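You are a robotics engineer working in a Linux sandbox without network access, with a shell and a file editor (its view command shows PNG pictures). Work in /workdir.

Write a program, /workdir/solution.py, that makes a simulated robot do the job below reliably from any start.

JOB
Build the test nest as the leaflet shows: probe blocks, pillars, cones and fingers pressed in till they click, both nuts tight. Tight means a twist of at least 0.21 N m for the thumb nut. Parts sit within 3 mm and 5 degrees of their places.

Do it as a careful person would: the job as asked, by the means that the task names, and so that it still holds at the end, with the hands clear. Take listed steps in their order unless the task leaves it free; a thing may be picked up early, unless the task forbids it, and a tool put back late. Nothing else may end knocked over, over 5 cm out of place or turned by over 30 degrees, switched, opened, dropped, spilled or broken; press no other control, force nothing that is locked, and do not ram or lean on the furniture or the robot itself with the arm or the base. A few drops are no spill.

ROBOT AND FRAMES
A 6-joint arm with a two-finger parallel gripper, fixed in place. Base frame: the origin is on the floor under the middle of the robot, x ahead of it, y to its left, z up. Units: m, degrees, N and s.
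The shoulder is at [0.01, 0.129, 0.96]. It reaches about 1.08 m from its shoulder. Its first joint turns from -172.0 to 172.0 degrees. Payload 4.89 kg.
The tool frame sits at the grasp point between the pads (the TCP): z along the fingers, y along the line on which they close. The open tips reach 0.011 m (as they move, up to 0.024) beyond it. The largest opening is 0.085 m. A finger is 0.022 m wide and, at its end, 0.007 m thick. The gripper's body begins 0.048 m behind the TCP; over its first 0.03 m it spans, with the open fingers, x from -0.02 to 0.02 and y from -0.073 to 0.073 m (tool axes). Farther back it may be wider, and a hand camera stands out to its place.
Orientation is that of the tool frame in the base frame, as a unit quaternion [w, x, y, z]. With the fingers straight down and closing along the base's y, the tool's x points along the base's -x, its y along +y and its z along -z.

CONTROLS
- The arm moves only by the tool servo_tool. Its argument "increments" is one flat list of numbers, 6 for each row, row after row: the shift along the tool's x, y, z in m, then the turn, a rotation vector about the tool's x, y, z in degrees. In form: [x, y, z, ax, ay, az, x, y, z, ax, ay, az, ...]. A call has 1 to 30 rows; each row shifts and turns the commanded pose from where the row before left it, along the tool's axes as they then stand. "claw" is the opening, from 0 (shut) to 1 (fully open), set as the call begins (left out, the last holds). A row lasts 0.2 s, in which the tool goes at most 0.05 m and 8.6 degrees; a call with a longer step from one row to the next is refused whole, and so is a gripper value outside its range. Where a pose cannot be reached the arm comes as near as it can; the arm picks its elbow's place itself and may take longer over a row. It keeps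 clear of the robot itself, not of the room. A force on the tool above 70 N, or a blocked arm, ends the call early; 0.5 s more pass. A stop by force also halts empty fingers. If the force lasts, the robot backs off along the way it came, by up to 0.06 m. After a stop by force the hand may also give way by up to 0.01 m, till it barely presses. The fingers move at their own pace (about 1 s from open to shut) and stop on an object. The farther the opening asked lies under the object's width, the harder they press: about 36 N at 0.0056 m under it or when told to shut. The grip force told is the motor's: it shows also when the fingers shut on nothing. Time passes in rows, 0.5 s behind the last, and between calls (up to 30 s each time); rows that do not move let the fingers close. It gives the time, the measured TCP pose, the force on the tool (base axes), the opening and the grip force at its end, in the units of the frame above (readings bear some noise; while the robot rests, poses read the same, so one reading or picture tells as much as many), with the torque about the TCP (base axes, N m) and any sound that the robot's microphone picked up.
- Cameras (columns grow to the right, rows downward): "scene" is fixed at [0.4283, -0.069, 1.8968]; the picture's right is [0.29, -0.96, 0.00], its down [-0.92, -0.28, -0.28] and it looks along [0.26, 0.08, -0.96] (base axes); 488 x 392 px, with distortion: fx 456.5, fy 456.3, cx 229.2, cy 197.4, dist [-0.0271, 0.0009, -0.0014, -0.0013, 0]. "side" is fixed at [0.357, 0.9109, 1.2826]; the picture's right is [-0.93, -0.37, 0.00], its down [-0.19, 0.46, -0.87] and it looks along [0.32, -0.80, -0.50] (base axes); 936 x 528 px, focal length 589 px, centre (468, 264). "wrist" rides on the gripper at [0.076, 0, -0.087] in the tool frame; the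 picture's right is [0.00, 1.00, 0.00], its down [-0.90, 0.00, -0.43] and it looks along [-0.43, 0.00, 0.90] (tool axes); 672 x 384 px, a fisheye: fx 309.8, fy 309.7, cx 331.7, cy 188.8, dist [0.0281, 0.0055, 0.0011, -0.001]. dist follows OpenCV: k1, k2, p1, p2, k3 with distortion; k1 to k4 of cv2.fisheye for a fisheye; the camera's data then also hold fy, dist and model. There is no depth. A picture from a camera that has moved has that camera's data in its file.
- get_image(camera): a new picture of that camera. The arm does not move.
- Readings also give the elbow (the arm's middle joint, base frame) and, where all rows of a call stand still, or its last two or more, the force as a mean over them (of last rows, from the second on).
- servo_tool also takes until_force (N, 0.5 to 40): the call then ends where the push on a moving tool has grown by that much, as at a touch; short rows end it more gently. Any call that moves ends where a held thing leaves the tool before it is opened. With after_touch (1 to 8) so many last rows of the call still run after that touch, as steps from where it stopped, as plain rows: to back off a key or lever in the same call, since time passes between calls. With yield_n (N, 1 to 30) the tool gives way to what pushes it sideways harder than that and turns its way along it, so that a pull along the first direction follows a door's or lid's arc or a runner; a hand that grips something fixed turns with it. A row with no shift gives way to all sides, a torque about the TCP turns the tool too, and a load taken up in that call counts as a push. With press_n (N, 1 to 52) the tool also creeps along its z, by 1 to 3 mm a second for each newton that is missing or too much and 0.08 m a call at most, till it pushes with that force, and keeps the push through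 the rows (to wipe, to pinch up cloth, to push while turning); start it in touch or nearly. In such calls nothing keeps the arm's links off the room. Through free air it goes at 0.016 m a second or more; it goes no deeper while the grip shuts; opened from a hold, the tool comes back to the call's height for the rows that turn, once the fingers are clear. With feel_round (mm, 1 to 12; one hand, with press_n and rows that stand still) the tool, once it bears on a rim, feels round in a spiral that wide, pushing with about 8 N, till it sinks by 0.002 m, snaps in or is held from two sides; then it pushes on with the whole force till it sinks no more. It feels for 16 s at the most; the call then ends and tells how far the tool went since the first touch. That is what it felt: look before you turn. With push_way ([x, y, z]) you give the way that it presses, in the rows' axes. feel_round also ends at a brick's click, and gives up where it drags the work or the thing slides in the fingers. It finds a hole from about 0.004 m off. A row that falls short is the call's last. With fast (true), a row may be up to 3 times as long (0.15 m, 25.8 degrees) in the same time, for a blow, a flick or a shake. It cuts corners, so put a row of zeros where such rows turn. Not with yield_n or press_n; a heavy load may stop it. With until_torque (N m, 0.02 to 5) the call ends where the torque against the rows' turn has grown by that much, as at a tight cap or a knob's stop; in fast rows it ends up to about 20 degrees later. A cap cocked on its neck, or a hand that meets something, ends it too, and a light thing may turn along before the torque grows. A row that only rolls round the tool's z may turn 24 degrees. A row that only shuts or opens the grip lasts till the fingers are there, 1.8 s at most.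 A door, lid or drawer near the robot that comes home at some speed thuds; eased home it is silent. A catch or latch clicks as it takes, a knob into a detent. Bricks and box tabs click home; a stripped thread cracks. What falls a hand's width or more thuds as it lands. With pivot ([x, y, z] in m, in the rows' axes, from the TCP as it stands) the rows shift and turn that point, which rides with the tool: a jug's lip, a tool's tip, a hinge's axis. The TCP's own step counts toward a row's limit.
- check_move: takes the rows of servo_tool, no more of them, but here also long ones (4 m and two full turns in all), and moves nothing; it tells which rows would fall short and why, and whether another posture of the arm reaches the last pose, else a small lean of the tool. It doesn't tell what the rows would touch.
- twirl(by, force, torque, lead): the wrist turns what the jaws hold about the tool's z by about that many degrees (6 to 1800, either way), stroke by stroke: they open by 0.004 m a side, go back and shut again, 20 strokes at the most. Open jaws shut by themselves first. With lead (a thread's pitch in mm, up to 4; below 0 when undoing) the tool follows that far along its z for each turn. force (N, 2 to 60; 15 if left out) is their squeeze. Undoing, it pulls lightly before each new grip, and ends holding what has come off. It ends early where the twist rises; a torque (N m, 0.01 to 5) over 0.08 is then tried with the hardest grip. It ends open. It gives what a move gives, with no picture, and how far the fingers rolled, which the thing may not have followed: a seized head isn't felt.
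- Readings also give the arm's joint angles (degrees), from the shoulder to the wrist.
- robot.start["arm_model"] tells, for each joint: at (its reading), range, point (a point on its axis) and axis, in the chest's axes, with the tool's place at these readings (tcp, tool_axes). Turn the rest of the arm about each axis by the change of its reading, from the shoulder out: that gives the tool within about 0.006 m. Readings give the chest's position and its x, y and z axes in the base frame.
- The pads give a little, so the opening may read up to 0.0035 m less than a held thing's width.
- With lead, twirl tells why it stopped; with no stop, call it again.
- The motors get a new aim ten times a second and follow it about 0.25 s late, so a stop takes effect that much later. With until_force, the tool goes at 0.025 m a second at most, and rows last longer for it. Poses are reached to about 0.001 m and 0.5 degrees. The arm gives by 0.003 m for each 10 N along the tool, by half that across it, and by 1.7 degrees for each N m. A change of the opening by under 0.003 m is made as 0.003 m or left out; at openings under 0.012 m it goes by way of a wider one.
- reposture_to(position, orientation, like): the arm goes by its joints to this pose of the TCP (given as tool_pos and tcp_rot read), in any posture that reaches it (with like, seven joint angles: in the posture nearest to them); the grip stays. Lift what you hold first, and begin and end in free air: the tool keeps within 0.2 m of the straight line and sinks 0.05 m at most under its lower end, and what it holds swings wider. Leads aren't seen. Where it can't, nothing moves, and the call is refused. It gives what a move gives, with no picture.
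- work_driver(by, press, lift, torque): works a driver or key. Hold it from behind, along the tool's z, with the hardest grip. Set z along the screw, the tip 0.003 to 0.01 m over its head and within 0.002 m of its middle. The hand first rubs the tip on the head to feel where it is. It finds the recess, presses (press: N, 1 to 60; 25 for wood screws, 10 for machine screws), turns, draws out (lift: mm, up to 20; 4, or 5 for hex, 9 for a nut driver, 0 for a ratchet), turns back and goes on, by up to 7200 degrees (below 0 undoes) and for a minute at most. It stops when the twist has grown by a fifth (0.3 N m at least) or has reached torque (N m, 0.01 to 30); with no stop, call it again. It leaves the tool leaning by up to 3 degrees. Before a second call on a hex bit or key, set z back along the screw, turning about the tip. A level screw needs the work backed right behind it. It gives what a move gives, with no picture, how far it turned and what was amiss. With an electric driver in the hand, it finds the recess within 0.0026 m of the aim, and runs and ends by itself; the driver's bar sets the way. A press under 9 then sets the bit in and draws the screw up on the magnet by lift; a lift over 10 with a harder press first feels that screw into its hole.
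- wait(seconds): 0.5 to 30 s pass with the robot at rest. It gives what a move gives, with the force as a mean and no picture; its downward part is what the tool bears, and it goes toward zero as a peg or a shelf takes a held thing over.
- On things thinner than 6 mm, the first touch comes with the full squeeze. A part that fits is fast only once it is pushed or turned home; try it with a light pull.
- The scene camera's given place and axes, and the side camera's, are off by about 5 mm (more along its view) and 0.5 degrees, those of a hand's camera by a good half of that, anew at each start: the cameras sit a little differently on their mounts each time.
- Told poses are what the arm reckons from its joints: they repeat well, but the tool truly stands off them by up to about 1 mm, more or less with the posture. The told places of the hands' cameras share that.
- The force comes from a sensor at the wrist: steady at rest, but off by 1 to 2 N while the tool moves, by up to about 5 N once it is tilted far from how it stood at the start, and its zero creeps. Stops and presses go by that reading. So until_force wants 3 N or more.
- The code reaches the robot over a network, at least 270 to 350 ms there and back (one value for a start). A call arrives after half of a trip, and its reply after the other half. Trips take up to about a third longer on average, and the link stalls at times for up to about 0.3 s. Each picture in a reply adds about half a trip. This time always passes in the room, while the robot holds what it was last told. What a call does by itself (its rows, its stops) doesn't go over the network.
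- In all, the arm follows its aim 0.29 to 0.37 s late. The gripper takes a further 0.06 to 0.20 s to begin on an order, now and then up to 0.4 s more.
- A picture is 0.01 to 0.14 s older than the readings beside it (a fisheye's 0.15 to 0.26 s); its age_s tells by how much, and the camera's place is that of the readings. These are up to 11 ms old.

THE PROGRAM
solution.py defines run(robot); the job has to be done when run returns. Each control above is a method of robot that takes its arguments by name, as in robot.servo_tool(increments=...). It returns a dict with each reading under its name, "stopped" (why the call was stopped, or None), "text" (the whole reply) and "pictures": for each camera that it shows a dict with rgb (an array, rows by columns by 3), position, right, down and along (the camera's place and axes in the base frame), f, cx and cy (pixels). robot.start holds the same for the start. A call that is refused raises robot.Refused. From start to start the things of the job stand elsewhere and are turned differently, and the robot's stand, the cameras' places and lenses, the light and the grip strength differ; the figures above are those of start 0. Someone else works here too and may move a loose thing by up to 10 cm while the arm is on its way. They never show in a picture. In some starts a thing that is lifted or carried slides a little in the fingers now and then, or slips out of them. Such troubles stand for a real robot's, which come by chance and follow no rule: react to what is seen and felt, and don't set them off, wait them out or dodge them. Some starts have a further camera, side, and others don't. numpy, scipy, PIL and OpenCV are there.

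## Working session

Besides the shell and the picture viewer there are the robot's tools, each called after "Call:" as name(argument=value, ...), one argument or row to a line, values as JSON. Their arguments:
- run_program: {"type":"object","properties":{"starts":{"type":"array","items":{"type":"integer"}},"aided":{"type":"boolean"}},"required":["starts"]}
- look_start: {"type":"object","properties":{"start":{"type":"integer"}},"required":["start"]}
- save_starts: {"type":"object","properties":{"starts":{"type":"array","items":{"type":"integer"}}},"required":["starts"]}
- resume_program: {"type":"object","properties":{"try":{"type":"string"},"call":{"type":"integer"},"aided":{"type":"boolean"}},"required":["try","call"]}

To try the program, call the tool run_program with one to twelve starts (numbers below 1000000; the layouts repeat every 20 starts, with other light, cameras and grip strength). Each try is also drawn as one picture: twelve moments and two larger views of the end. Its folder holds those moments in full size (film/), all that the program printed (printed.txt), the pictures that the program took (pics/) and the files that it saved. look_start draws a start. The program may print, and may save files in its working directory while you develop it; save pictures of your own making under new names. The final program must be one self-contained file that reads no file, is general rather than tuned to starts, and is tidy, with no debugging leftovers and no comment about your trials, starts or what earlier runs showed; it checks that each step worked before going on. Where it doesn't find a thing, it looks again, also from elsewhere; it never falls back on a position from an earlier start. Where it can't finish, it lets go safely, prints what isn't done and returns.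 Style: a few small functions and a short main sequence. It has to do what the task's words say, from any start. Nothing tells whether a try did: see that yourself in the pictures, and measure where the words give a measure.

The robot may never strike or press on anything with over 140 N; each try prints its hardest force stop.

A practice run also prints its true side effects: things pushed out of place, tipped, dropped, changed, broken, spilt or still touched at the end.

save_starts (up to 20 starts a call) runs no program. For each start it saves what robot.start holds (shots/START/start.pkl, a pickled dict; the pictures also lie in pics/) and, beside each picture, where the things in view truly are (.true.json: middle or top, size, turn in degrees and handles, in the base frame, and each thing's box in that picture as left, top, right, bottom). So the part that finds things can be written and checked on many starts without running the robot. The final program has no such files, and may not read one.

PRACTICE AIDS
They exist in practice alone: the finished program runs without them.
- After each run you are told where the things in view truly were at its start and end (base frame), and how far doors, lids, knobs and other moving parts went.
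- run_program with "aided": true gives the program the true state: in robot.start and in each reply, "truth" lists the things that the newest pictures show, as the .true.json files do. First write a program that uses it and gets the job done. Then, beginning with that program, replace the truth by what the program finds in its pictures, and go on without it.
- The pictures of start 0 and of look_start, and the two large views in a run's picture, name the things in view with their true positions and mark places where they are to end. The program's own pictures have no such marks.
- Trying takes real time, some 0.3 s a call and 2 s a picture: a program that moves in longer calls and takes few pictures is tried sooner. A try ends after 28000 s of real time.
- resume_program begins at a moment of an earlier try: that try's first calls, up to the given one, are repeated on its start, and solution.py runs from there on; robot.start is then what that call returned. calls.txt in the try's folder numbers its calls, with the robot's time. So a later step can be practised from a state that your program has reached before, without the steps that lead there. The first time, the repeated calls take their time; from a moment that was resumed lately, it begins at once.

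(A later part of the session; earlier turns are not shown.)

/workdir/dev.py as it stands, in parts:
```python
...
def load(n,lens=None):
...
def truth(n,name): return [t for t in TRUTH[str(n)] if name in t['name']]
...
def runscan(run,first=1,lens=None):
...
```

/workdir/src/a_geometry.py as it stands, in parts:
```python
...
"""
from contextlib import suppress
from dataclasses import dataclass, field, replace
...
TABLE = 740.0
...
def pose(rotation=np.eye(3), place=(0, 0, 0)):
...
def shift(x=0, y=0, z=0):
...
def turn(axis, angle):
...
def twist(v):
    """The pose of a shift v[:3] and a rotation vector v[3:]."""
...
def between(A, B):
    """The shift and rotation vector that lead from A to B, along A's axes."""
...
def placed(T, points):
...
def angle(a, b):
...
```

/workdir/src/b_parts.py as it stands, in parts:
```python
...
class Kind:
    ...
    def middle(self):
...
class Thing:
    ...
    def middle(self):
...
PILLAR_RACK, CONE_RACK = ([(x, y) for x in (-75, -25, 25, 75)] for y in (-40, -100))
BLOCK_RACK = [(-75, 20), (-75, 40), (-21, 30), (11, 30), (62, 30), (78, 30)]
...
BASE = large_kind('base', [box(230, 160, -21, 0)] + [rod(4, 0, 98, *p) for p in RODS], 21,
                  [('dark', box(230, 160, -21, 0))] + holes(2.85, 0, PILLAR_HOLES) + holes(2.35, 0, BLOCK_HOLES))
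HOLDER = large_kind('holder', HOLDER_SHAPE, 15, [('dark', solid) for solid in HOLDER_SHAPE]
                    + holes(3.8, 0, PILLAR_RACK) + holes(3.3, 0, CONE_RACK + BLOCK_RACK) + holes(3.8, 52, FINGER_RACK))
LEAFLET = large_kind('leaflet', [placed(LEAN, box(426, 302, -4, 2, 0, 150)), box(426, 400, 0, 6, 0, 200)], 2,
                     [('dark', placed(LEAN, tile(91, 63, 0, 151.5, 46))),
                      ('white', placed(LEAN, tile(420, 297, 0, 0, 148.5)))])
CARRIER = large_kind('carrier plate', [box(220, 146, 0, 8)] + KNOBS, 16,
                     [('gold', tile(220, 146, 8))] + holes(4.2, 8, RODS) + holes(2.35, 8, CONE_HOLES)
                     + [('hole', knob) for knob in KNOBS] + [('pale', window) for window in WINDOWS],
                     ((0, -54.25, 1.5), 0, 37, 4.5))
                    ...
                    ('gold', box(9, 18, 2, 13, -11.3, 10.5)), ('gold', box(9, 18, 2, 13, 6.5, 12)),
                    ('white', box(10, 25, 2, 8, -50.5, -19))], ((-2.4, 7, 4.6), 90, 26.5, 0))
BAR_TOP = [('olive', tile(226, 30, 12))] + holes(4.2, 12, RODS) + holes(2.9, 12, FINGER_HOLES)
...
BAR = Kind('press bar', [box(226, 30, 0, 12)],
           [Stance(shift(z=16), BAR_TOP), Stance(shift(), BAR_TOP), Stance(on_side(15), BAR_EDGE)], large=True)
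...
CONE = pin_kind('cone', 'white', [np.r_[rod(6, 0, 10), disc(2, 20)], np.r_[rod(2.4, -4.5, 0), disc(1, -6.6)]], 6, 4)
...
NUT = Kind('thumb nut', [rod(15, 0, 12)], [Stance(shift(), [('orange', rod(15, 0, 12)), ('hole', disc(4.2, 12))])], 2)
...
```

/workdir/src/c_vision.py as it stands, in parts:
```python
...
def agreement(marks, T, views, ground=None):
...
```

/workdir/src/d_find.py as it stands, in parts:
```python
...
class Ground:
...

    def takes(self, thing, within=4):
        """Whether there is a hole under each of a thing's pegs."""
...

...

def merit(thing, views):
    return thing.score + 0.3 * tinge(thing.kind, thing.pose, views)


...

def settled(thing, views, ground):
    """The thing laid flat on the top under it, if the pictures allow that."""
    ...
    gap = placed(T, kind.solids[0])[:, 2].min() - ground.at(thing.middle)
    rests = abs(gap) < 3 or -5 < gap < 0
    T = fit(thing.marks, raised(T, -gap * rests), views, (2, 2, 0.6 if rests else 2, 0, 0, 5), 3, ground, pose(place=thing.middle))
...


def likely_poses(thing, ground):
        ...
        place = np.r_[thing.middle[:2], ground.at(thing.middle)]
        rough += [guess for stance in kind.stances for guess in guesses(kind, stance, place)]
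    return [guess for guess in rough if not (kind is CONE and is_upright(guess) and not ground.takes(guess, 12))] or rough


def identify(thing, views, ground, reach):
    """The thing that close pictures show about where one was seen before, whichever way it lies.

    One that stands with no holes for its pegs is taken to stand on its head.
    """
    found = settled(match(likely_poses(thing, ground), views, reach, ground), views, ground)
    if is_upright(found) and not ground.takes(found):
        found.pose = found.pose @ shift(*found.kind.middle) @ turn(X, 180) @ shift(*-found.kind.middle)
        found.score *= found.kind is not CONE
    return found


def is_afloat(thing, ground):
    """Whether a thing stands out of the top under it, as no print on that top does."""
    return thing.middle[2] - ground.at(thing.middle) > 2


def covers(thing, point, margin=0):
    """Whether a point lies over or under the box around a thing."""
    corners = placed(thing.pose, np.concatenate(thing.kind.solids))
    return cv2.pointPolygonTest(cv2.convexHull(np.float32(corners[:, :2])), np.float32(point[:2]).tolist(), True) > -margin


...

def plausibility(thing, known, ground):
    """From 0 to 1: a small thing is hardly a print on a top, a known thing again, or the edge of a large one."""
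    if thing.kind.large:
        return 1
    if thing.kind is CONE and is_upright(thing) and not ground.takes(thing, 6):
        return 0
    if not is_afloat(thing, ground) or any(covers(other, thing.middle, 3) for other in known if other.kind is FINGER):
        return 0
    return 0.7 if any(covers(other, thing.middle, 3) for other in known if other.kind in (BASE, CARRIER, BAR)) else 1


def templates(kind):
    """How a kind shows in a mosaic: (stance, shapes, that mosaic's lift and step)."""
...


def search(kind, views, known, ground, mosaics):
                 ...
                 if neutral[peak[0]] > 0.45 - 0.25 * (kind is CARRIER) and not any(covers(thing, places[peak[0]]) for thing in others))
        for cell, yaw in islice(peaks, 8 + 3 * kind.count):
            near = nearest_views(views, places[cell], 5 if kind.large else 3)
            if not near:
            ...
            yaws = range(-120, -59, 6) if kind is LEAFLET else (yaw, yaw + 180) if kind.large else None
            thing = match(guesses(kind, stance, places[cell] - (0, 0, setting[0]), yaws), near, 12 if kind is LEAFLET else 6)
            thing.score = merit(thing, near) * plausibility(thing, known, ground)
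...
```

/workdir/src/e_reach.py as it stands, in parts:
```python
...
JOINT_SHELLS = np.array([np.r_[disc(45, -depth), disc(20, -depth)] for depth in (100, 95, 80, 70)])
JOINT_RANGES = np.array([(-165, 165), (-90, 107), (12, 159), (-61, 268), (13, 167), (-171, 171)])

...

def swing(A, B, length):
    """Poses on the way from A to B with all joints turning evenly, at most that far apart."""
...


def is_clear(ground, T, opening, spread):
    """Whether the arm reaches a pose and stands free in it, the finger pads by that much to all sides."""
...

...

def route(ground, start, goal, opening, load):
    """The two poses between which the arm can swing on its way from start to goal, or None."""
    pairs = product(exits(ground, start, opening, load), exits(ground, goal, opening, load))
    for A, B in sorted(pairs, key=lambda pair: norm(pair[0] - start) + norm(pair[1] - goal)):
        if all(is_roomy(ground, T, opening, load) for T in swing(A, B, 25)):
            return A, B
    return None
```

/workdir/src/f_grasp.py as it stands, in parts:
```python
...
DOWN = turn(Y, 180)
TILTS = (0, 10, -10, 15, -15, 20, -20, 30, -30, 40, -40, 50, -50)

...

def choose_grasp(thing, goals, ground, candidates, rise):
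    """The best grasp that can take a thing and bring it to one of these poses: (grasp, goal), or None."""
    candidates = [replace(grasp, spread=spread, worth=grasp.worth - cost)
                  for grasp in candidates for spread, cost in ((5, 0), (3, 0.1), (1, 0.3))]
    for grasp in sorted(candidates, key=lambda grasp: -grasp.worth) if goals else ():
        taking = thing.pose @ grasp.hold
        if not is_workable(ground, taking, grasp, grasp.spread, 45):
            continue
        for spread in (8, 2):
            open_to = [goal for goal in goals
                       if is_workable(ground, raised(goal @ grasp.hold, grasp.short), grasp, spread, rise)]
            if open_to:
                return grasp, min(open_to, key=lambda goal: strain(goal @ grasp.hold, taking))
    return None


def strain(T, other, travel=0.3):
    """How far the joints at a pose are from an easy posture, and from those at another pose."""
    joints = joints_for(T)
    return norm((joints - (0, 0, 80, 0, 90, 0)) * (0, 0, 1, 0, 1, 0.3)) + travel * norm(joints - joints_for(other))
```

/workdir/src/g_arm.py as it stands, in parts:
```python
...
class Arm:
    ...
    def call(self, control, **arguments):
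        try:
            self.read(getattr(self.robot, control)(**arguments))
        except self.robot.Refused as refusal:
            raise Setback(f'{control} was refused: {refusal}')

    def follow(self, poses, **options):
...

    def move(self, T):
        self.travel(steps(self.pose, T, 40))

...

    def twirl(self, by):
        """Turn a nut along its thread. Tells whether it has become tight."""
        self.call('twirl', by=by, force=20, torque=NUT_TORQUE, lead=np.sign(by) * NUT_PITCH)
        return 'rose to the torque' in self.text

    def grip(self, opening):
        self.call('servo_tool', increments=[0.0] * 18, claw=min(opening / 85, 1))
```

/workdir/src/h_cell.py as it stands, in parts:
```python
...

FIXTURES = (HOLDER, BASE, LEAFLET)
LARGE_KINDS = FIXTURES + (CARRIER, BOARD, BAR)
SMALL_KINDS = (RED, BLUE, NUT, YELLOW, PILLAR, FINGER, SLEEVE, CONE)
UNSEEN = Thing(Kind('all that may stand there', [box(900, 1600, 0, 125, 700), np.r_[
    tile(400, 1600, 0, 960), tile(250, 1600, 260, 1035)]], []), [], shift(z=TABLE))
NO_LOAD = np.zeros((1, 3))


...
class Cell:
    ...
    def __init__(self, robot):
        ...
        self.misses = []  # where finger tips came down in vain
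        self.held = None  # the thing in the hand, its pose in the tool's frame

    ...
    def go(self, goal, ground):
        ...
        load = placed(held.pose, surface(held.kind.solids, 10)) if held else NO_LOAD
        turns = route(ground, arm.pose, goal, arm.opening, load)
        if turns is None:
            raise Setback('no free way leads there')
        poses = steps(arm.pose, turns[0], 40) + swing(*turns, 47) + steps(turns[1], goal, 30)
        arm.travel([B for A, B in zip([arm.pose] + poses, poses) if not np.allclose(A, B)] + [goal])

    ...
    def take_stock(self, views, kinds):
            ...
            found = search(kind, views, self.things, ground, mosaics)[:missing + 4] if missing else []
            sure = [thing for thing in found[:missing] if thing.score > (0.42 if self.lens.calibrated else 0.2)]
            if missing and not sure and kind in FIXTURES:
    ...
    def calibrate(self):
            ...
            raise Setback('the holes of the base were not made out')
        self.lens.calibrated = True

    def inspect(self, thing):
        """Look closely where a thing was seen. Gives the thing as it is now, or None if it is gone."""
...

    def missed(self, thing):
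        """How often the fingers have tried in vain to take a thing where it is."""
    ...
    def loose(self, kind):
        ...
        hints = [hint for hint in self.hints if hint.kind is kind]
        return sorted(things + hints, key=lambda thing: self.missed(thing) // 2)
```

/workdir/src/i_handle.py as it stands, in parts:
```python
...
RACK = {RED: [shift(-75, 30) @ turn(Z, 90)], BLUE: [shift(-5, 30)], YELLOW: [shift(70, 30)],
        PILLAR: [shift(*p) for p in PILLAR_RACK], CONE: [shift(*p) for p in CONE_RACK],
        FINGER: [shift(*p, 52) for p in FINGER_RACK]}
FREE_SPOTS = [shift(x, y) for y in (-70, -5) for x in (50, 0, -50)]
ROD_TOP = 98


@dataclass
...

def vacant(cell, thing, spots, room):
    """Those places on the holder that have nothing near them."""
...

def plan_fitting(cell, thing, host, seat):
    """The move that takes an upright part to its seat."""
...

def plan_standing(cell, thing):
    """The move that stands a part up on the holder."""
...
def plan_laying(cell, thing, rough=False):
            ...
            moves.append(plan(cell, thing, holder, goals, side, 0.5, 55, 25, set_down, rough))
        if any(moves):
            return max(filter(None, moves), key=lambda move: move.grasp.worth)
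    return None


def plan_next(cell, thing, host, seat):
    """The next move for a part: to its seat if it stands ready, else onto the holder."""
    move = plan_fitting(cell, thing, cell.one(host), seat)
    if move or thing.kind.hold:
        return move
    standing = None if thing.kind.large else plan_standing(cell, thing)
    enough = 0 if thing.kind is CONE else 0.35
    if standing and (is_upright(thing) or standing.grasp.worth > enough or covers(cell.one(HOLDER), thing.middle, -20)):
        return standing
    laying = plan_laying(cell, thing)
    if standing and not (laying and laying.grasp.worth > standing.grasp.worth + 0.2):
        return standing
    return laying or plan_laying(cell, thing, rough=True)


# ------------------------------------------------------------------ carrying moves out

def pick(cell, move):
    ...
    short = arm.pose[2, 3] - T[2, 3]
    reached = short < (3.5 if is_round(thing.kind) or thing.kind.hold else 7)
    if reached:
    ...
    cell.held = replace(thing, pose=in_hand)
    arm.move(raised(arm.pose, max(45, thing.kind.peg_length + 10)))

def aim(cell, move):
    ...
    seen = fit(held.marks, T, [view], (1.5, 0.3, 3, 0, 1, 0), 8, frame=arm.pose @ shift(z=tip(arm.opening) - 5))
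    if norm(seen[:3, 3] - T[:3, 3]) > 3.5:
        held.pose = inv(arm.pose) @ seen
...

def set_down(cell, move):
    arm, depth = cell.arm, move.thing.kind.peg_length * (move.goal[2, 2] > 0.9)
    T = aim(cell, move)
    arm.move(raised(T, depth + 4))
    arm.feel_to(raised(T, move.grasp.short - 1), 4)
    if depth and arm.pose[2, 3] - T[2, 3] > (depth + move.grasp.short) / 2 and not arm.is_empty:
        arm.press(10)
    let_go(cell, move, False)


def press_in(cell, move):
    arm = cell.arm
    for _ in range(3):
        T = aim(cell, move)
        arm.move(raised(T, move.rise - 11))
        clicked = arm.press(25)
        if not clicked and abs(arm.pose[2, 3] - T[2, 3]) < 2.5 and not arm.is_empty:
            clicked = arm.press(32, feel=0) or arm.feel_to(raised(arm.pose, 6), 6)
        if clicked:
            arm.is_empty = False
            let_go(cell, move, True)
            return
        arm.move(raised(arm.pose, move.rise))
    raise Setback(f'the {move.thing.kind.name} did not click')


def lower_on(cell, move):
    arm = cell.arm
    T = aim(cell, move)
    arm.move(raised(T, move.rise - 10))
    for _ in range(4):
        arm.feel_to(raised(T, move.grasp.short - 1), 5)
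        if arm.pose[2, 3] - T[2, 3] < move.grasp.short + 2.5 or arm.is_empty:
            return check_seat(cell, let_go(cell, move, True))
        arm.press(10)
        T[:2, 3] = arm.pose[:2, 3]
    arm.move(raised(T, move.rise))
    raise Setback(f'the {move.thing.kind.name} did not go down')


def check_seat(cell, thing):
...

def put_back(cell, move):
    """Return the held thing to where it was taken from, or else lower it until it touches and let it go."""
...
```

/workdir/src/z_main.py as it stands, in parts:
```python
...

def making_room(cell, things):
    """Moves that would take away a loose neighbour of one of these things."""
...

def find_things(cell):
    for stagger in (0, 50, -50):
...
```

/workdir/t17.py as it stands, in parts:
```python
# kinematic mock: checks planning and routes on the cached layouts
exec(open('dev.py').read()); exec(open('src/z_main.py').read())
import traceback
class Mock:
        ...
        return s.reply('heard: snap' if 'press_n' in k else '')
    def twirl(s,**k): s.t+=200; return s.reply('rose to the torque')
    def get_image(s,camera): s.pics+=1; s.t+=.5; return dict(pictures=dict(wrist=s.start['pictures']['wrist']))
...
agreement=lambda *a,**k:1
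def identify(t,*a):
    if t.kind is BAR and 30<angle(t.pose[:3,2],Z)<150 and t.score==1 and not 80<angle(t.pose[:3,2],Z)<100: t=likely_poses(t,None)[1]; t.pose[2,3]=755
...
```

```bash
cd /workdir; export OMP_NUM_THREADS=1 OPENBLAS_NUM_THREADS=1; python - <<'EOF'
import re
p='src/d_find.py'; s=open(p).read()
a=s.index('def merit('); b=s.index('def settled(')
s=s[:a]+'''def merit(thing, views, weight=0.3):
    return thing.score + weight * tinge(thing.kind, thing.pose, views)


def shifts_within(reach, step, heights=(0,)):
    line = np.arange(-reach, reach + 0.1, step)
    return np.array(list(product(line, line, heights)))


def refined(thing, views, ground):
    """A thing whose pose is roughly right, fitted to the pictures."""
    kind, T = thing.kind, thing.pose
    slack = (10, 10, 0, 0, 0, 5) if kind in FIXTURES else (5, 5, 5, 10, 10, 10) if len(views) > 1 else (5, 5, 1, 1, 1, 10)
    if kind.large:
        T = fit(thing.marks[:1], T, views, slack, 10, ground, pose(place=thing.middle))
        T = slide(thing.marks, T, views, shifts_within(9, 1.5))[1]
    T = fit(thing.marks, T, views, slack, 4, ground, pose(place=placed(T, kind.middle)))
    return replace(thing, pose=T, score=agreement(thing.marks, T, views, ground) * (angle(thing.pose[2, :3], T[2, :3]) < 45))


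def match(things, views, reach, ground=None):
    """The one of several rough guesses that, once refined, fits the pictures best."""
    large, stances = things[0].kind.large, {}
    shifts = shifts_within(reach, 2) if large else shifts_within(reach, 1.5, (0, 7, 14))
    for thing in things:
        thing.score, thing.pose = slide(thing.marks[:1] if large else thing.marks, thing.pose, views, shifts)
        stances.setdefault(tuple(thing.pose[2, :3].round(2)), []).append(thing)
    best = [thing for alike in stances.values()
            for thing in sorted(alike, key=lambda thing: -merit(thing, views))[:max(2, 4 // len(stances))]]
    return max((refined(thing, views, ground) for thing in best), key=lambda thing: merit(thing, views, 0.15))


'''+s[b:]
s=s.replace("rests = abs(gap) < 3 or -5 < gap < 0","rests = -9 < gap < 3")
s=s.replace('''        rough += [guess for stance in kind.stances for guess in guesses(kind, stance, place)]
''','''        stances = kind.stances + [replace(kind.stances[0], rest=shift(z=6) @ turn(X, 20) @ kind.stances[0].rest)] * bool(kind.spots)
        rough += [guess for stance in stances for guess in guesses(kind, stance, place)]
''')
s=s.replace("near, 12 if kind is LEAFLET else 6)","near, 16 if kind.large else 6)")
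s=s.replace("near = nearest_views(views, places[cell], 5 if kind.large else 3)","near = nearest_views(views, places[cell], 3 if views[0].lens.calibrated else 1)")
open(p,'w').write(s)
p='src/h_cell.py'; s=open(p).read()
a=s.index('FIXTURES = '); b=s.index('UNSEEN =')
defs=s[a:b]; s=s[:a]+s[b:]; open(p,'w').write(s)
open('src/b_parts.py','a').write(defs)
EOF
cat > t35.py <<'EOF'
exec(open('dev.py').read())
L=[('015_start24',1),('015_start24',19),('015_start24',37),('015_start39',19),('015_start27',19)]+[(f'015_start{n}',1) for n in (27,39,31,20,23,30,33,38,42,45,57)]
for r,first in L[int(sys.argv[1])::2]:
    S=runscan(r,first); lens=S[0].lens; n=int(r[9:])%20; c=1000*np.array(truth(n,'nest base')[0]['centre']); M={}
    H=search(HOLDER,S,[],Ground([]),M); B=search(BASE,S,H[:1],Ground([]),M); F=search(LEAFLET,S,[H[0],B[0]],Ground([]),M)
    print(r,first,'H',[round(float(b.score),2) for b in H[:2]],'base off%.0f'%norm(B[0].middle[:2]-c[:2]),[round(float(b.score),2) for b in B[:2]],'leaf',[round(float(b.score),2) for b in F[:2]],F[0].middle[:2].round())
EOF
(python t35.py 0 > o1.txt & python t35.py 1 > o2.txt; wait); cat o1.txt o2.txt
```

```text
015_start24 1 H [0.8] base off3 [0.75, 0.22] leaf [0.88, 0.4] [910. -47.]
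015_start24 37 H [0.91] base off4 [0.81] leaf [0.88, 0.35] [910. -46.]
015_start27 19 H [0.65, 0.13] base off4 [0.68, 0.2] leaf [0.73, 0.35] [932. -12.]
015_start39 1 H [0.78] base off5 [0.86, 0.18] leaf [0.42, 0.3] [ 711. -144.]
015_start20 1 H [0.59, 0.39] base off9 [0.57, 0.25] leaf [0.71, 0.39] [997.  78.]
015_start30 1 H [0.79] base off4 [0.84, 0.26] leaf [0.86, 0.4] [858. 218.]
015_start38 1 H [0.82] base off2 [0.85, 0.12] leaf [0.85, 0.37] [873.  63.]
015_start45 1 H [0.79] base off3 [0.74] leaf [0.84, 0.48] [968. 126.]
015_start24 19 H [0.78] base off3 [0.69, 0.21] leaf [0.89, 0.28] [906. -44.]
015_start39 19 H [0.92] base off5 [0.84] leaf [0.79, 0.44] [862. -91.]
015_start27 1 H [0.62, 0.14] base off3 [0.66, 0.2] leaf [0.6, 0.47] [928. -12.]
015_start31 1 H [0.86] base off2 [0.81] leaf [0.88] [1062.  -95.]
015_start23 1 H [0.83] base off2 [0.65, 0.16] leaf [0.9, 0.36] [1029.   58.]
015_start33 1 H [0.74] base off2 [0.89] leaf [0.88, 0.51] [ 978. -126.]
015_start42 1 H [0.9] base off2 [0.75] leaf [0.91, 0.36] [991. -18.]
015_start57 1 H [0.84] base off5 [0.71] leaf [0.9, 0.34] [1082.   22.]
```

```bash
cd /workdir; python - <<'EOF'
exec(open('sub.py').read()) if False else None
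def sub(p,a,b,n=1):
    s=open(p).read(); assert s.count(a)>=1,(p,a); open(p,'w').write(s.replace(a,b) if n==0 else s.replace(a,b,n))
def cut(p,a,b,new):
    s=open(p).read(); i=s.index(a); j=s.index(b,i) if b else len(s); open(p,'w').write(s[:i]+new+s[j:])

# ---- finding
p='src/d_find.py'
cut(p,'def identify(','def covers(','''def identify(thing, views, ground, reach):
    """The thing that close pictures show about where one was seen before, whichever way it lies.

    One that stands with no holes for its pegs is taken to stand on its head.
    """
    found = settled(match(likely_poses(thing, ground), views, reach, ground), views, ground)
    found.score *= is_possible(found, ground)
    if is_upright(found) and not ground.takes(found, 4):
        found.pose = found.pose @ shift(*found.kind.middle) @ turn(X, 180) @ shift(*-found.kind.middle)
    return found


def is_possible(thing, ground):
    """Whether a thing can be where it seems to be: not sunk into a top, in mid-air, or balanced on its peg."""
    if thing.kind is CONE and is_upright(thing) and not ground.takes(thing, 6):
        return False
    return thing.kind.large or (thing.middle[2] - ground.at(thing.middle) > 2
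                                and ground.clearance(placed(thing.pose, thing.kind.solids[0]), 0) < 19)


''')
cut(p,'def plausibility(','def templates(','''def plausibility(thing, known, ground):
    """From 0 to 1: a small thing is hardly a known one again, or the edge of a large one."""
    under = [other.kind for other in known if not thing.kind.large and covers(other, thing.middle, 3)]
    if not is_possible(thing, ground) or FINGER in under:
        return 0
    return 0.7 if {BASE, CARRIER, BAR} & set(under) else 1


''')
sub(p,'def takes(self, thing, within=4):','def takes(self, thing, within):')
sub(p,'islice(peaks, 8 + 3 * kind.count)','islice(peaks, 20 if kind.large else 8 + 3 * kind.count)')

# ---- reach
p='src/e_reach.py'
cut(p,'def swing(','def is_clear(','''def swing(A, B, length, straight):
    """Poses on the way from A to B, at most that far apart, turned as if all joints turned evenly.

    The tool goes straight, or else along the arc that those joints give.
    """
    first, last = joints_for(A), joints_for(B)
    count = int(abs(last - first).max() * 6 / length) // 2 + 1
    while True:
        poses = [linkage(joints)[0] for joints in np.linspace(first, last, count + 1)[1:]]
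        if straight:
            poses = [pose(T[:3, :3], place) for T, place in zip(poses, np.linspace(A[:3, 3], B[:3, 3], count + 1)[1:])]
        ways = np.array([between(*pair) for pair in zip([A] + poses, poses)])
        excess = max(norm(ways[:, :3], axis=1).max() / length, norm(ways[:, 3:], axis=1).max() / min(length / 3.5, 8))
        if excess <= 1:
            return poses
        count = int(count * excess) + 1


''')
cut(p,'def route(',None,'''def route(ground, start, goal, opening, load):
    """Poses that lead from start to goal and clear everything, or None. A load goes slowly and, if it can, straight."""
    pairs = product(exits(ground, start, opening, load), exits(ground, goal, opening, load))
    pairs = sorted(pairs, key=lambda pair: norm(pair[0] - start) + norm(pair[1] - goal))
    pace, manners = (47, [False]) if load is NO_LOAD else (20, [True, False])
    for straight, (A, B) in product(manners, pairs):
        if all(is_roomy(ground, T, opening, load) for T in swing(A, B, 20, straight)):
            return steps(start, A, pace) + swing(A, B, pace, straight) + steps(B, goal, min(pace, 30))
    return None
''')
sub(p,"JOINT_RANGES = ","NO_LOAD = np.zeros((1, 3))\nJOINT_RANGES = ")

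# ---- arm
p='src/g_arm.py'
cut(p,'    def twirl(','    def grip(','''    def twirl(self, by):
        """Turn a nut along its thread. Tells how far it went, and whether it has become tight."""
        reply = self.call('twirl', by=by, force=20, torque=NUT_TORQUE, lead=np.sign(by) * NUT_PITCH)
        return reply['fingers rolled'], 'rose to the torque' in self.text

''')
sub(p,"""            self.read(getattr(self.robot, control)(**arguments))
        except self.robot.Refused as refusal:
            raise Setback(f'{control} was refused: {refusal}')
""","""            reply = getattr(self.robot, control)(**arguments)
        except self.robot.Refused as refusal:
            raise Setback(f'{control} was refused: {refusal}')
        self.read(reply)
        return reply
""")
sub(p,"""    def move(self, T):
        self.travel(steps(self.pose, T, 40))""","""    def move(self, T):
        self.travel(steps(self.pose, T, 20))""")

# ---- cell
p='src/h_cell.py'
sub(p,"NO_LOAD = np.zeros((1, 3))\n","")
sub(p,"""        turns = route(ground, arm.pose, goal, arm.opening, load)
        if turns is None:
            raise Setback('no free way leads there')
        poses = steps(arm.pose, turns[0], 40) + swing(*turns, 47) + steps(turns[1], goal, 30)
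""","""        poses = route(ground, arm.pose, goal, arm.opening, load)
        if poses is None:
            raise Setback('no free way leads there')
""")
sub(p,"thing.score > (0.42 if self.lens.calibrated else 0.2)]","thing.score > 0.44]")
sub(p,"""        self.lens.calibrated = True
""","""        base.pose, base.seated, self.lens.calibrated = T, True, True
""")
cut(p,'    def inspect(','    def missed(','''    def inspect(self, thing, least=SURE, chase=True):
        """Look closely where a thing was seen. Gives the thing as it is now, or None if it is gone."""
        large = thing.kind.large
        self.arm.grip(0)
        views = self.look(thing.middle, 240 if large else 175, self.ground(), (-45, 45) if large else (-35, 35))
        self.track(views)
        self.things = [other for other in self.things if other is not thing]
        self.hints = [hint for hint in self.hints if hint is not thing]
        if not views:
            return None
        tops, least = self.tops(), least - 0.15 * large
        found = identify(thing, views, tops, 9)
        if found.score < 0.75 - 0.2 * large:
            nearby = search(thing.kind, views, self.things, Ground([]) if large else tops, {})[:2]
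            found = max([found] + [identify(other, views, tops, 3) for other in nearby], key=lambda other: other.score)
        if found.score < least - 0.1 or any(is_same_place(found, other) for other in self.things):
            return None
        self.things.append(found)
        if chase and norm(found.middle - thing.middle) > 30:
            return self.inspect(found, least, False)
        if found.score < least:
            self.hints.append(self.things.pop())
            return None
        self.review_neighbours(found, views, tops)
        return found

    def review_neighbours(self, thing, views, tops):
        for i, other in enumerate(self.things):
            if other is not thing and not other.kind.large and not other.seated and norm(other.middle - thing.middle) < 70:
                fresh = identify(other, views, tops, 4.5)
                self.things[i] = fresh if fresh.score > SURE and not is_same_place(fresh, thing) else other

    def track(self, views):
        """Follow the holder and the base, which slide under a push, with all that sits on them."""
        for host in (self.one(HOLDER), self.one(BASE)):
            if any(norm((view.pose[:3, 3] - host.middle)[:2]) < 180 for view in views):
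                ground = self.ground(host)
                seen = refined(host, views, ground)
                if seen.score > max(0.6, agreement(host.marks, host.pose, views, ground) + 0.15 + 0.15 * (host.kind is BASE)):
                    change = seen.pose @ inv(host.pose)
                    for thing in [thing for thing in self.things if covers(host, thing.middle) and thing.middle[2] > TABLE + 7]:
                        thing.pose = change @ thing.pose

    def relocate(self, host):
        self.arm.grip(0)
        self.track(self.look(host.middle, 240, self.ground(), (-45, 45)))

''')
sub(p,"key=lambda thing: self.missed(thing) // 2)","key=self.missed)")
sub(p,"UNSEEN = ","SURE = 0.63  # the agreement from which on a small thing counts as seen\nUNSEEN = ")
sub(p,"        self.held = None  # the","        self.unclicked = 0  # presses in vain since the last click\n        self.held = None  # the")

# ---- handling
p='src/i_handle.py'
sub(p,"FREE_SPOTS = [shift(x, y) for y in (-70, -5) for x in (50, 0, -50)]","FREE_SPOTS = [shift(x, y) for y in (-5, -70) for x in (0, 50, -50)]")
sub(p,"CONE: [shift(*p) for p in CONE_RACK]","CONE: [shift(*p) for p in BLOCK_RACK + PILLAR_RACK]")
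cut(p,'def plan_fitting(','def plan_standing(','''def is_askew(thing):
    """Whether a thing leans on something, so that its tilt is not well known."""
    up = abs(thing.pose[2, :3])
    return thing.kind is not FINGER and up.max() < 0.995 and not (is_round(thing.kind) and up[2] < 0.05)


def plan_fitting(cell, thing, host, seat):
    """The move that takes a part to its seat. One with pegs may be stood up on the way."""
    kind = thing.kind
    if thing.pose[2, 2] > 0.8:
        margin, steepest = 2.5, angle(thing.pose[:3, 2], Z) + (0.5 if kind is NUT else 21)
    elif kind.pegs and kind is not FINGER and not cell.unclicked:
        margin, steepest = 1.5, 90.5
    else:
        return None
    finish = press_in if kind.pegs else screw_on if kind is NUT else lower_on
    return plan(cell, thing, host, [seat @ R for R in turnings(kind)], Z, margin, steepest, entry(kind, seat) + 14, finish)


''')
cut(p,'def plan_next(','# -----','''def plan_next(cell, thing, host, seat):
    """The next move for a part: to its seat if it can be held well for that, else onto the holder."""
    kind, onward = thing.kind, None
    if kind.large or not is_askew(thing):
        onward = plan_fitting(cell, thing, cell.one(host), seat)
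        if kind.hold or onward and (thing.pose[2, 2] > 0.8 or onward.grasp.worth > FIRM):
            return onward
        onward = best_of([onward, None if kind.large else plan_standing(cell, thing)])
    if onward and (is_upright(thing) or onward.grasp.worth > FIRM or covers(cell.one(HOLDER), thing.middle, -20)):
        return onward
    laying = plan_laying(cell, thing)
    if onward and not (laying and laying.grasp.worth > onward.grasp.worth + 0.2):
        return onward
    return laying or plan_laying(cell, thing, rough=True)


''')
sub(p,"""        if any(moves):
            return max(filter(None, moves), key=lambda move: move.grasp.worth)
""","""        if any(moves):
            return best_of(moves)
""")
sub(p,"def vacant(",'''def best_of(moves):
    return max(filter(None, moves), key=lambda move: move.grasp.worth, default=None)


def vacant(''')
sub(p,"ROD_TOP = 98\n","ROD_TOP = 98\nFIRM = 0.4  # the worth of a grasp that is good enough as it is\n")
sub(p,"reached = short < (3.5 if is_round(thing.kind) or thing.kind.hold else 7)","reached = short < (5.5 if thing.kind.hold else 3.5 if is_round(thing.kind) and not cell.missed(thing) else 7)")
sub(p,"    arm.move(raised(arm.pose, max(45, thing.kind.peg_length + 10)))","    arm.move(raised(arm.pose, 20 + thing.kind.peg_length * is_upright(thing)))")
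sub(p,"    if norm(seen[:3, 3] - T[:3, 3]) > 3.5:","    if norm(seen[:3, 3] - T[:3, 3]) > 2.5 and agreement(held.marks, seen, [view]) > 0.55:")
cut(p,'def set_down(','def put_back(','''def set_down(cell, move):
    arm, depth = cell.arm, move.thing.kind.peg_length * (move.goal[2, 2] > 0.9)
    T = aim(cell, move)
    arm.move(raised(T, depth + 4))
    arm.feel_to(raised(T, move.grasp.short - 1), 4)
    for nudge in (lambda: arm.feel_to(raised(T, move.grasp.short - 1), 6), lambda: arm.press(10, feel=3)):
        if depth and arm.pose[2, 3] - T[2, 3] > (depth + move.grasp.short) / 2 and not arm.is_empty:
            nudge()
    let_go(cell, move, False)


def press_in(cell, move):
    arm = cell.arm
    for feel in (4, 6):
        T = aim(cell, move)
        arm.move(raised(T, move.rise - 11))
        clicked = arm.press(25, feel)
        if not clicked and abs(arm.pose[2, 3] - T[2, 3]) < 2.5 and not arm.is_empty:
            clicked = arm.press(32, feel=0) or arm.feel_to(raised(arm.pose, 6), 6)
        if clicked:
            arm.is_empty, cell.unclicked = False, 0
            let_go(cell, move, True)
            return
        arm.move(raised(arm.pose, move.rise))
    cell.unclicked += 1
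    raise Setback(f'the {move.thing.kind.name} did not click')


def lower_on(cell, move):
    """Thread a part onto its guides. Held off its middle it may wedge, and then its far side is dipped."""
    arm, held = cell.arm, cell.held
    T = aim(cell, move)
    arm.move(raised(T, move.rise - 10))
    arm.feel_to(raised(T, move.grasp.short - 1), 5)
    for _ in range(6):
        now = arm.pose @ held.pose
        height = now[2, 3] - (T @ held.pose)[2, 3]
        if height < move.grasp.short + 2.5 or arm.is_empty:
            return check_seat(cell, let_go(cell, move, True))
        if height > move.rise - 20:
            arm.press(10)
        else:
            dip = twist(np.r_[0, 0, 0, 0.02 * np.cross(Z, now[:3, 3] - arm.pose[:3, 3])])
            U = shift(*now[:3, 3]) @ dip @ shift(*-now[:3, 3]) @ arm.pose
            arm.move(U)
            arm.feel_to(raised(U, move.grasp.short - 1 - height), 12)
    arm.move(raised(T, move.rise))
    raise Setback(f'the {held.kind.name} did not go down')


def sits_at(thing, T):
    """Whether a thing lies at a pose, or at one that comes to the same."""
    turned = min(norm(between(T @ R, thing.pose)[3:]) for R in turnings(thing.kind))
    return norm(thing.middle - placed(T, thing.kind.middle)) < 3.5 and turned < (10 if is_round(thing.kind) else 4.5)


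def check_seat(cell, thing):
    """Look whether a plate lies where it was let go. If it does not, it counts as loose again."""
    if not thing.kind.large:
        return
    known = cell.things
    found = cell.inspect(thing, 0.55)
    if found and not sits_at(found, thing.pose):
        found.seated = False
        raise Setback(f'the {thing.kind.name} does not sit right')
    cell.things = known


def screw_on(cell, move):
    arm = cell.arm
    T = aim(cell, move)
    arm.move(raised(T, move.rise - 10))
    arm.feel_to(raised(T, 3), 4)
    if arm.pose[2, 3] - T[2, 3] > 9 and not arm.is_empty:
        arm.press(8)
    if arm.is_empty or not 2 < arm.pose[2, 3] - T[2, 3] < 12.5:
        arm.move(raised(T, move.rise))
        raise Setback('the thumb nut did not go onto its rod')
    level, travel = arm.pose[2, 3], 0
    for _ in range(8):
        rolled, tight = arm.twirl(1800)
        travel += rolled / 360 * NUT_PITCH
        if tight and travel > 0.75 * NUT_TRAVEL:
            let_go(cell, move, True)
            return
        if tight:
            travel -= abs(arm.twirl(-360)[0]) / 360 * NUT_PITCH
        arm.feel_to(raised(arm.pose, level - min(travel, NUT_TRAVEL) - arm.pose[2, 3]))
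    let_go(cell, move, False)
    raise Unfinished('the thumb nut does not get tight')


''')
sub(p,"ROD_TOP = 98\n","ROD_TOP = 98\nNUT_TRAVEL = 8  # from where a nut rests on its rod to where it is tight\n")
sub('src/b_parts.py',"((-2.4, 7, 4.6), 90, 26.5, 0))","((-2.4, 8, 4.6), 90, 26.5, 0))")

# ---- main
p='src/z_main.py'
cut(p,'def making_room(','def find_things(','''def plan_room(cell, thing):
    """A move that takes away a loose neighbour of a thing, or None."""
    for other in list(cell.things):
        if other is not thing and not other.kind.large and not other.seated and covers(thing, other.middle, 35):
            other = cell.inspect(other)
            move = other and (plan_laying(cell, other) or plan_standing(cell, other) or plan_laying(cell, other, True))
            if move:
                return move
    return None


def advance(cell, kind, host, seat):
    """Look for a part of a kind, all over the table if need be, and bring it one move nearer to its seat."""
    for stagger, least in ((None, SURE), (50, SURE), (-50, SURE - 0.07), (0, SURE - 0.14)):
        if stagger is not None:
            cell.survey(stagger)
        for thing in cell.loose(kind):
            thing = cell.inspect(thing, least)
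            if not thing:
                continue
            if not kind.pegs and kind is not NUT and sits_at(thing, cell.one(host).pose @ seat):
                thing.pose, thing.seated = cell.one(host).pose @ seat, True
                return
            move = plan_next(cell, thing, host, seat)
            if not move or cell.missed(thing) % 2:
                move = plan_room(cell, thing) or plan_next(cell, cell.nearest(thing), host, seat)
            if move:
                return carry_out(cell, move)
    raise Unfinished(f'no {kind.name} can be taken')


def install(cell, kind, host, seat):
    """Move parts until one more of a kind sits in the nest."""
    before, setbacks = cell.seated(kind), 0
    for _ in range(16):
        try:
            if setbacks % 3 == 2:
                cell.relocate(cell.one(BASE))
            advance(cell, kind, host, seat)
        except Setback as setback:
            setbacks += 1
            print(f'Trying again: {setback}.')
        if cell.seated(kind) > before:
            return
    raise Unfinished(f'the {kind.name} could not be fitted')


''')
EOF
grep -n "fingers rolled" runs/015_start42/out.txt | head -1 | cut -c1-250; cat t17.py | head -60; cat t16.py
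```

```text
1414:   - c1277 t3055 n0 {'by': 1800, 'force': 20, 'torque': 0.3, 'lead': np.float64(1.25)} p[877.5 -26.6 875.9] F[-0.8, 0.5, -1.4] M[-0.1, -0.13, 0.01] o41.5  mean force: [-0.58, 0.37, -1.39] | fingers rolled: 1050.0 | strokes: 7
# kinematic mock: checks planning and routes on the cached layouts
exec(open('dev.py').read()); exec(open('src/z_main.py').read())
import traceback
class Mock:
    class Refused(Exception): pass
    def __init__(s,n):
        s.start=pickle.load(open(f'shots/{n}/start.pkl','rb')); s.T=Arm(s).pose; s.o=85; s.t=0; s.pics=0; s.cell=None; s.width=0; s.floor=-1
    def reply(s,text='',stopped=None):
        x,y,z,w=Rotation.from_matrix(s.T[:3,:3]).as_quat()
        return dict(tcp_rot=[w,x,y,z],tool_pos=s.T[:3,3]/1000,opening=s.o/1000,stopped=stopped,text=text,wrist_force=[0,0,0],ft_torque=[0,0,0],t=s.t)
    def servo_tool(s,increments,claw=None,**k):
        R=np.reshape(increments,(-1,6)); assert len(R)<=30; s.t+=.2*len(R)+.85
        for r in R:
            assert norm(r[:3])<=.05 and (norm(r[3:])<=8.6), r
            s.T=s.T@twist(r*(1000,1000,1000,1,1,1))
            if not in_reach(s.T): print('[unreach',joints_for(s.T).round(),[f.name for f in traceback.extract_stack()][2:-3],end=']')
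        if claw is not None: s.o=max(claw*85,s.width if claw==0 and s.T[2,3]<s.zgrip+3 else 0); s.t+=.5
        return s.reply('heard: snap' if 'press_n' in k else '')
    def twirl(s,**k): s.t+=200; return s.reply('rose to the torque')
    def get_image(s,camera): s.pics+=1; s.t+=.5; return dict(pictures=dict(wrist=s.start['pictures']['wrist']))
fit=lambda m,T,*a,**k:T
agreement=lambda *a,**k:1
def identify(t,*a):
    if t.kind is BAR and 30<angle(t.pose[:3,2],Z)<150 and t.score==1 and not 80<angle(t.pose[:3,2],Z)<100: t=likely_poses(t,None)[1]; t.pose[2,3]=755
    return replace(t,score=1)
_pick=pick
def pick(cell,move):
    r=cell.arm.robot; r.width=move.grasp.width; r.zgrip=(move.thing.pose@move.grasp.hold)[2,3]; _pick(cell,move); r.zgrip=-1; r.moves+=1
def nosurvey(*a): raise Setback('stuck')
Cell.survey=nosurvey
def setup(n):
    K=[t for t in loadk(n+100) if t.score>.56 and not(t.kind is BAR and n in(11,13,19)) and not (t.kind is CONE and t.middle[2]>756) or t.kind is BASE]
    for t in K:
        if t.kind is FINGER: t.pose[2,3]=807
    r=Mock(n); r.zgrip=-1; r.moves=0; c=Cell(r); c.things=K; c.clutter=dark_clutter(loads(n)[1],K)
    return r,c
if __name__=='__main__':
  for n in map(int,sys.argv[1:]):
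    r,c=setup(n); t0=time.time(); print(n,end=': '); K=c.things; c.things=[]
    print('scan',len(c.scan(0)),end=' '); c.things=K; p=r.pics; c.calibrate(); print('cal',r.pics-p,end=' ')
    for kind,host,seat in STEPS:
        if not c.loose(kind) or not any(t.kind is host for t in c.things): continue
        try:
            b=c.seated(kind)
            for i in range(4):
                carry_out(c,next_move(c,kind,host,seat))
                if c.seated(kind)>b: break
            else: raise Setback('loop')
        except Setback as e:
            print('[%s: %s @%s]'%(kind.name,e,[f.name for f in traceback.extract_tb(e.__traceback__)][1:-1]),end=' ')
            if c.held: c.things.append(replace(c.held,pose=c.one(host).pose@seat,seated=True)); c.held=None
            else: t=c.loose(kind)[0]; t.pose=c.one(host).pose@seat; t.seated=True
    print('t%.0f moves%d pics%d cpu%.0fs'%(r.t,r.moves,r.pics,time.time()-t0),flush=True)
# offline chain planning
exec(open('dev.py').read()); exec(open('src/z_main.py').read())
class C(Cell):
    def __init__(s,K): s.things=K; s.hints=[]; s.clutter=(); s.held=None; s.misses=[]
for n in map(int,sys.argv[1:]):
    K=[t for t in loadk(n+100) if t.score>.56 and not(t.kind is BAR and n in(11,13,19)) and not (t.kind is CONE and t.middle[2]>756)]; c=C(K); c.clutter=dark_clutter(loads(n)[1],K); print(n,end=': '); t0=time.time()
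    for kind,host,seat in STEPS:
        if not c.loose(kind) or not any(t.kind is host for t in K): continue
        s=''
        for i in range(4):
            for t in c.loose(kind):
                m=plan_next(c,t,host,seat)
                if m: break
            if not m: s+='X'; break
            s+="r"*m.grasp.rough+{set_down:'s' if m.goal[2,2]>.9 else 'l'}.get(m.finish,'')+('e' if abs(m.grasp.hold[2,1])>.9 else '')+('(%.1f/%d)'%(m.grasp.worth,m.grasp.spread) if m.grasp.worth<.35 else '')+('%.0f'%angle(m.grasp.hold[:3,2],-Z) if kind is CONE and m.goal[2,2]>.9 and m.finish is set_down else '')
            t.pose=m.host.pose@m.goal
            if m.finish is not set_down: break
        t.pose=c.one(host).pose@seat; t.seated=True
        if s not in('','s'): print(kind.name[:3]+':'+s,end=' ')
    print('%.0fs'%(time.time()-t0),flush=True)
```

```bash
cd /workdir; export OMP_NUM_THREADS=1 OPENBLAS_NUM_THREADS=1; cat > ed.py <<'EOF'
def sub(p,a,b,n=1):
    p=p if '/' in p or p.endswith('.py') else __import__('glob').glob(f'/workdir/src/{p}*')[0]
    s=open(p).read(); assert s.count(a)>=1,(p,a); open(p,'w').write(s.replace(a,b) if n==0 else s.replace(a,b,n))
def cut(p,a,b,new):
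    p=p if '/' in p or p.endswith('.py') else __import__('glob').glob(f'/workdir/src/{p}*')[0]
    s=open(p).read(); i=s.index(a); j=s.index(b,i) if b else len(s); open(p,'w').write(s[:i]+new+s[j:])
EOF
python - <<'EOF'
from ed import *
import pickle
print(list(pickle.load(open('shots/0/start.pkl','rb'))))
cut('h_','    def review_neighbours(','    def track(','''    def review_neighbours(self, thing, views, tops):
        for other in self.things:
            if other is not thing and not other.kind.large and not other.seated and norm(other.middle - thing.middle) < 70:
                fresh = identify(other, views, tops, 4.5)
                if fresh.score > SURE and not is_same_place(fresh, thing):
                    other.marks, other.pose, other.score = fresh.marks, fresh.pose, fresh.score

''')
sub('z_','plan_next(cell, cell.nearest(thing), host, seat)','plan_next(cell, thing, host, seat)')
sub('t16.py','s.misses=[]','s.misses=[]; s.unclicked=0')
sub('t16.py',"""+('%.0f'%angle(m.grasp.hold[:3,2],-Z) if kind is CONE and m.goal[2,2]>.9 and m.finish is set_down else '')""","""+('%.0f'%angle(m.grasp.hold[:3,2],-Z) if m.goal[2,2]>.9 and kind.pegs and kind is not FINGER else '')""")
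sub('t16.py',"if s not in('','s'): print(kind.name[:3]+':'+s,end=' ')","if s: print(kind.name[0]+':'+s,end=' ')")
EOF
(python t16.py 0 1 2 3 4 5 6 7 8 9 > o1.txt & python t16.py 10 11 12 13 14 15 16 17 18 19 > o2.txt; wait); cat o1.txt o2.txt
```

```text
['stopped', 'text', 't', 'tool_pos', 'tcp_rot', 'wrist_force', 'ft_torque', 'opening', 'grip_force', 'joint angles', 'elbow', 'chest position', 'chest axes', 'pictures', 'arm_model']
Still running in the background as job /tmp/bash_jobs.1000/80553d62165a (pid 6138).<string>:916: RuntimeWarning: divide by zero encountered in scalar divide
<string>:916: RuntimeWarning: divide by zero encountered in scalar divide
Traceback (most recent call last):
  File "/workdir/t16.py", line 8, in <module>
    if not c.loose(kind) or not any(t.kind is host for t in K): continue
           ~~~~~~~^^^^^^
  File "<string>", line 1210, in loose
  File "<string>", line 1210, in <lambda>
  File "<string>", line 1059, in one
StopIteration
```

```bash
cd /workdir; kill -- -$(cat /tmp/bash_jobs.1000/80553d62165a/pid); export OMP_NUM_THREADS=1 OPENBLAS_NUM_THREADS=1; cat o1.txt o2.txt; python - <<'EOF'
from ed import *
sub('f_','TILTS = (0, 10, -10,','TILTS = (0, 5, -5, 10, -10,')
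sub('i_','margin, steepest = 1.5, 90.5','margin, steepest = 1.5, 86')
cut('f_','def choose_grasp(','def strain(','''def choose_grasp(thing, goals, ground, candidates, rise):
    """The best grasp that can take a thing and bring it to one of these poses: (grasp, goal), or None."""
    candidates = [replace(grasp, spread=spread, worth=grasp.worth - cost)
                  for grasp in candidates for spread, cost in ((5, 0), (3, 0.1), (1, 0.3))]
    dead_ends = Counter()
    for grasp in sorted(candidates, key=lambda grasp: -grasp.worth) if goals else ():
        taking, attitude = thing.pose @ grasp.hold, tuple(grasp.hold[:3, :3].round(2).ravel())
        if dead_ends[attitude] >= 4 or not is_workable(ground, taking, grasp, grasp.spread, 45):
            continue
        for spread in (8, 2):
            open_to = [goal for goal in goals
                       if is_workable(ground, raised(goal @ grasp.hold, grasp.short), grasp, spread, rise)]
            if open_to:
                return grasp, min(open_to, key=lambda goal: strain(goal @ grasp.hold, taking))
        dead_ends[attitude] += 1
    return None


''')
sub('a_','from contextlib','from collections import Counter\nfrom contextlib')
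sub('t16.py','if t.score>.56 and','if t.kind is BASE or t.score>.56 and')
EOF
(timeout 500 python t16.py 0 1 2 3 4 5 6 7 8 9 > o1.txt & timeout 500 python t16.py 10 11 12 13 14 15 16 17 18 19 > o2.txt; wait); cat o1.txt o2.txt
```

```text
0: r:les400 y:l40 b:40 p:rle(0.2/1)60 p:rle(0.3/3)60 p:le60 p:50 c:ls(0.1/5)700 c:ls(0.1/5)700 c:ls(0.1/5)700 c:ls(0.1/5)700 t:s 104s
1: r:s400 y:50 b:le40 p:le60 p:50 p:60 p:l60 c:ls(0.1/5)700 c:ls(0.1/5)700 c:ls(0.1/5)700 71s
2: r:s600 y:60 b:50 p:le60 p:l60 p:l60 p:60 c:le(0.3/5)80 c:ls(0.1/5)700 c:ls(0.1/5)700 c:ls(0.1/5)700 t:s 74s
3: r:ls400 y:l40 b:40 p:rl60 p:50 p:le60 p:l60 c:ls(0.1/5)700 c:ls(0.1/5)700 c:ls(0.1/5)700 91s
4: r:ls400 y:l50 b:l40 p:60 p:l60 p:le60 p:le(0.3/1)60 c:ls(0.1/5)700 61s
5: r:0 y:l50 b:50 p:le60 p:60 p:l60 p:le60 c:ls(0.1/5)700 c:ls(0.1/5)700 c:ls(0.1/5)700 c:ls(0.1/5)700 97s
6: r:ls400 y:s500 b:40 p:60 p:60 p:le60 p:l60 c:ls(0.1/5)700 c:ls(0.1/5)700 c:ls(0.1/5)700 98s
10: r:ls400 y:le40 b:0 p:60 p:l(-0.0/1)60 p:60 p:l60 c:rle(0.1/1)s(0.1/5)700 c:ls(0.1/5)700 c:ls(0.1/5)700 65s
11: r:s600 y:50 b:l50 p:40 p:l(0.1/1)60 p:le60 p:l60 c:les(0.1/5)700 c:ls(0.1/5)700 c:ls(0.1/5)700 c:ls(0.1/5)700 s:s t:ls 78s
12: r:ls400 y:l40 b:50 p:l50 p:60 p:60 p:le60 c:ls(0.1/5)700 c:ls(0.1/5)700 c:ls(0.1/5)700 72s
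13: 0: r:les400 y:l40 b:s400 p:rle(0.2/1)60 p:rle(0.3/3)60 p:le60 p:50 c:ls(0.1/5)700 c:ls(0.1/5)700 c:ls(0.1/5)700 c:ls(0.1/5)700 t:s 33s
1: r:s400 y:50 b:le40 p:le60 p:50 p:60 p:l60 c:ls(0.1/5)700 c:ls(0.1/5)700 c:ls(0.1/5)700 22s
2: r:s600 y:60 b:50 p:le60 p:l60 p:l60 p:60 c:le(0.3/5)80 c:ls(0.1/5)700 c:ls(0.1/5)700 c:ls(0.1/5)700 t:s 25s
3: r:ls400 y:l40 b:40 p:rl60 p:50 p:le60 p:l60 c:ls(0.1/5)700 c:ls(0.1/5)700 c:ls(0.1/5)700 25s
4: r:ls400 y:l50 b:l40 p:60 p:l60 p:le60 p:le(0.3/1)60 c:ls(0.1/5)700 18s
5: r:0 y:l50 b:50 p:le60 p:60 p:l60 p:le60 c:ls(0.1/5)700 c:ls(0.1/5)700 c:ls(0.1/5)700 c:ls(0.1/5)700 28s
6: r:ls400 y:s500 b:40 p:60 p:60 p:le60 p:l60 c:ls(0.1/5)700 c:ls(0.1/5)700 c:ls(0.1/5)700 25s
7: r:ls400 y:l50 b:l50 p:l60 p:l60 p:l60 p:l60 c:ls(0.1/5)700 c:le(0.3/1)s(0.1/5)700 c:ls(0.1/5)700 30s
8: r:ls400 y:l50 b:40 p:s750 p:l60 p:70 p:s700 c:les(0.1/5)700 c:ls(0.1/5)700 c:les(0.1/5)700 c:ls(0.1/5)700 31s
9: r:s500 y:44 b:50 p:60 p:60 p:70 p:s700 c:ls(0.1/5)700 c:les(0.1/5)700 c:ls(0.1/5)700 c:rle(0.0/1)s(0.1/5)700 t:s 26s
10: r:ls400 y:le40 b:0 p:60 p:l(-0.0/1)60 p:60 p:l60 c:rle(0.1/1)s(0.1/5)700 c:ls(0.1/5)700 c:ls(0.1/5)700 23s
11: r:s600 y:50 b:l50 p:40 p:l(0.1/1)60 p:le60 p:l60 c:les(0.1/5)700 c:ls(0.1/5)700 c:ls(0.1/5)700 c:ls(0.1/5)700 s:s t:ls 25s
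12: r:ls400 y:ls400 b:50 p:l50 p:60 p:60 p:le60 c:ls(0.1/5)700 c:ls(0.1/5)700 c:ls(0.1/5)700 22s
13: r:ls400 y:0 b:l40 p:s750 p:le(0.3/1)60 p:60 p:rle(0.3/3)60 c:ls(0.1/5)700 c:ls(0.1/5)700 t:ls 21s
14: r:s400 y:0 b:40 p:60 p:s700 p:60 p:s750 c:ls(0.1/5)700 c:ls(0.1/5)700 c:ls(0.1/5)700 c:ls(0.1/5)700 23s
15: r:s500 y:l50 b:l40 p:l60 p:60 p:l60 p:le60 c:les(0.1/5)700 c:ls(0.1/5)700 c:ls(0.1/5)700 26s
16: r:s500 y:les400 b:40 p:s700 p:le60 p:60 p:60 c:ls(0.1/5)700 c:ls(0.1/5)700 c:ls(0.1/5)700 c:ls(0.1/5)700 26s
17: r:llll y:l50 b:l50 p:l50 p:le60 p:60 c:ls(0.1/5)700 c:ls(0.1/5)700 c:ls(0.1/5)700 c:ls(0.1/5)700 t:s 34s
18: r:s700 y:50 b:0 p:60 p:60 p:l60 p:60 c:ls(0.1/5)700 c:ls(0.1/5)700 c:ls(0.1/5)700 c:ls(0.1/5)700 p:leX 27s
19: r:ls400 y:40 b:s400 p:60 p:60 p:l60 p:le60 c:ls(0.1/5)700 c:ls(0.1/5)700 18s
```

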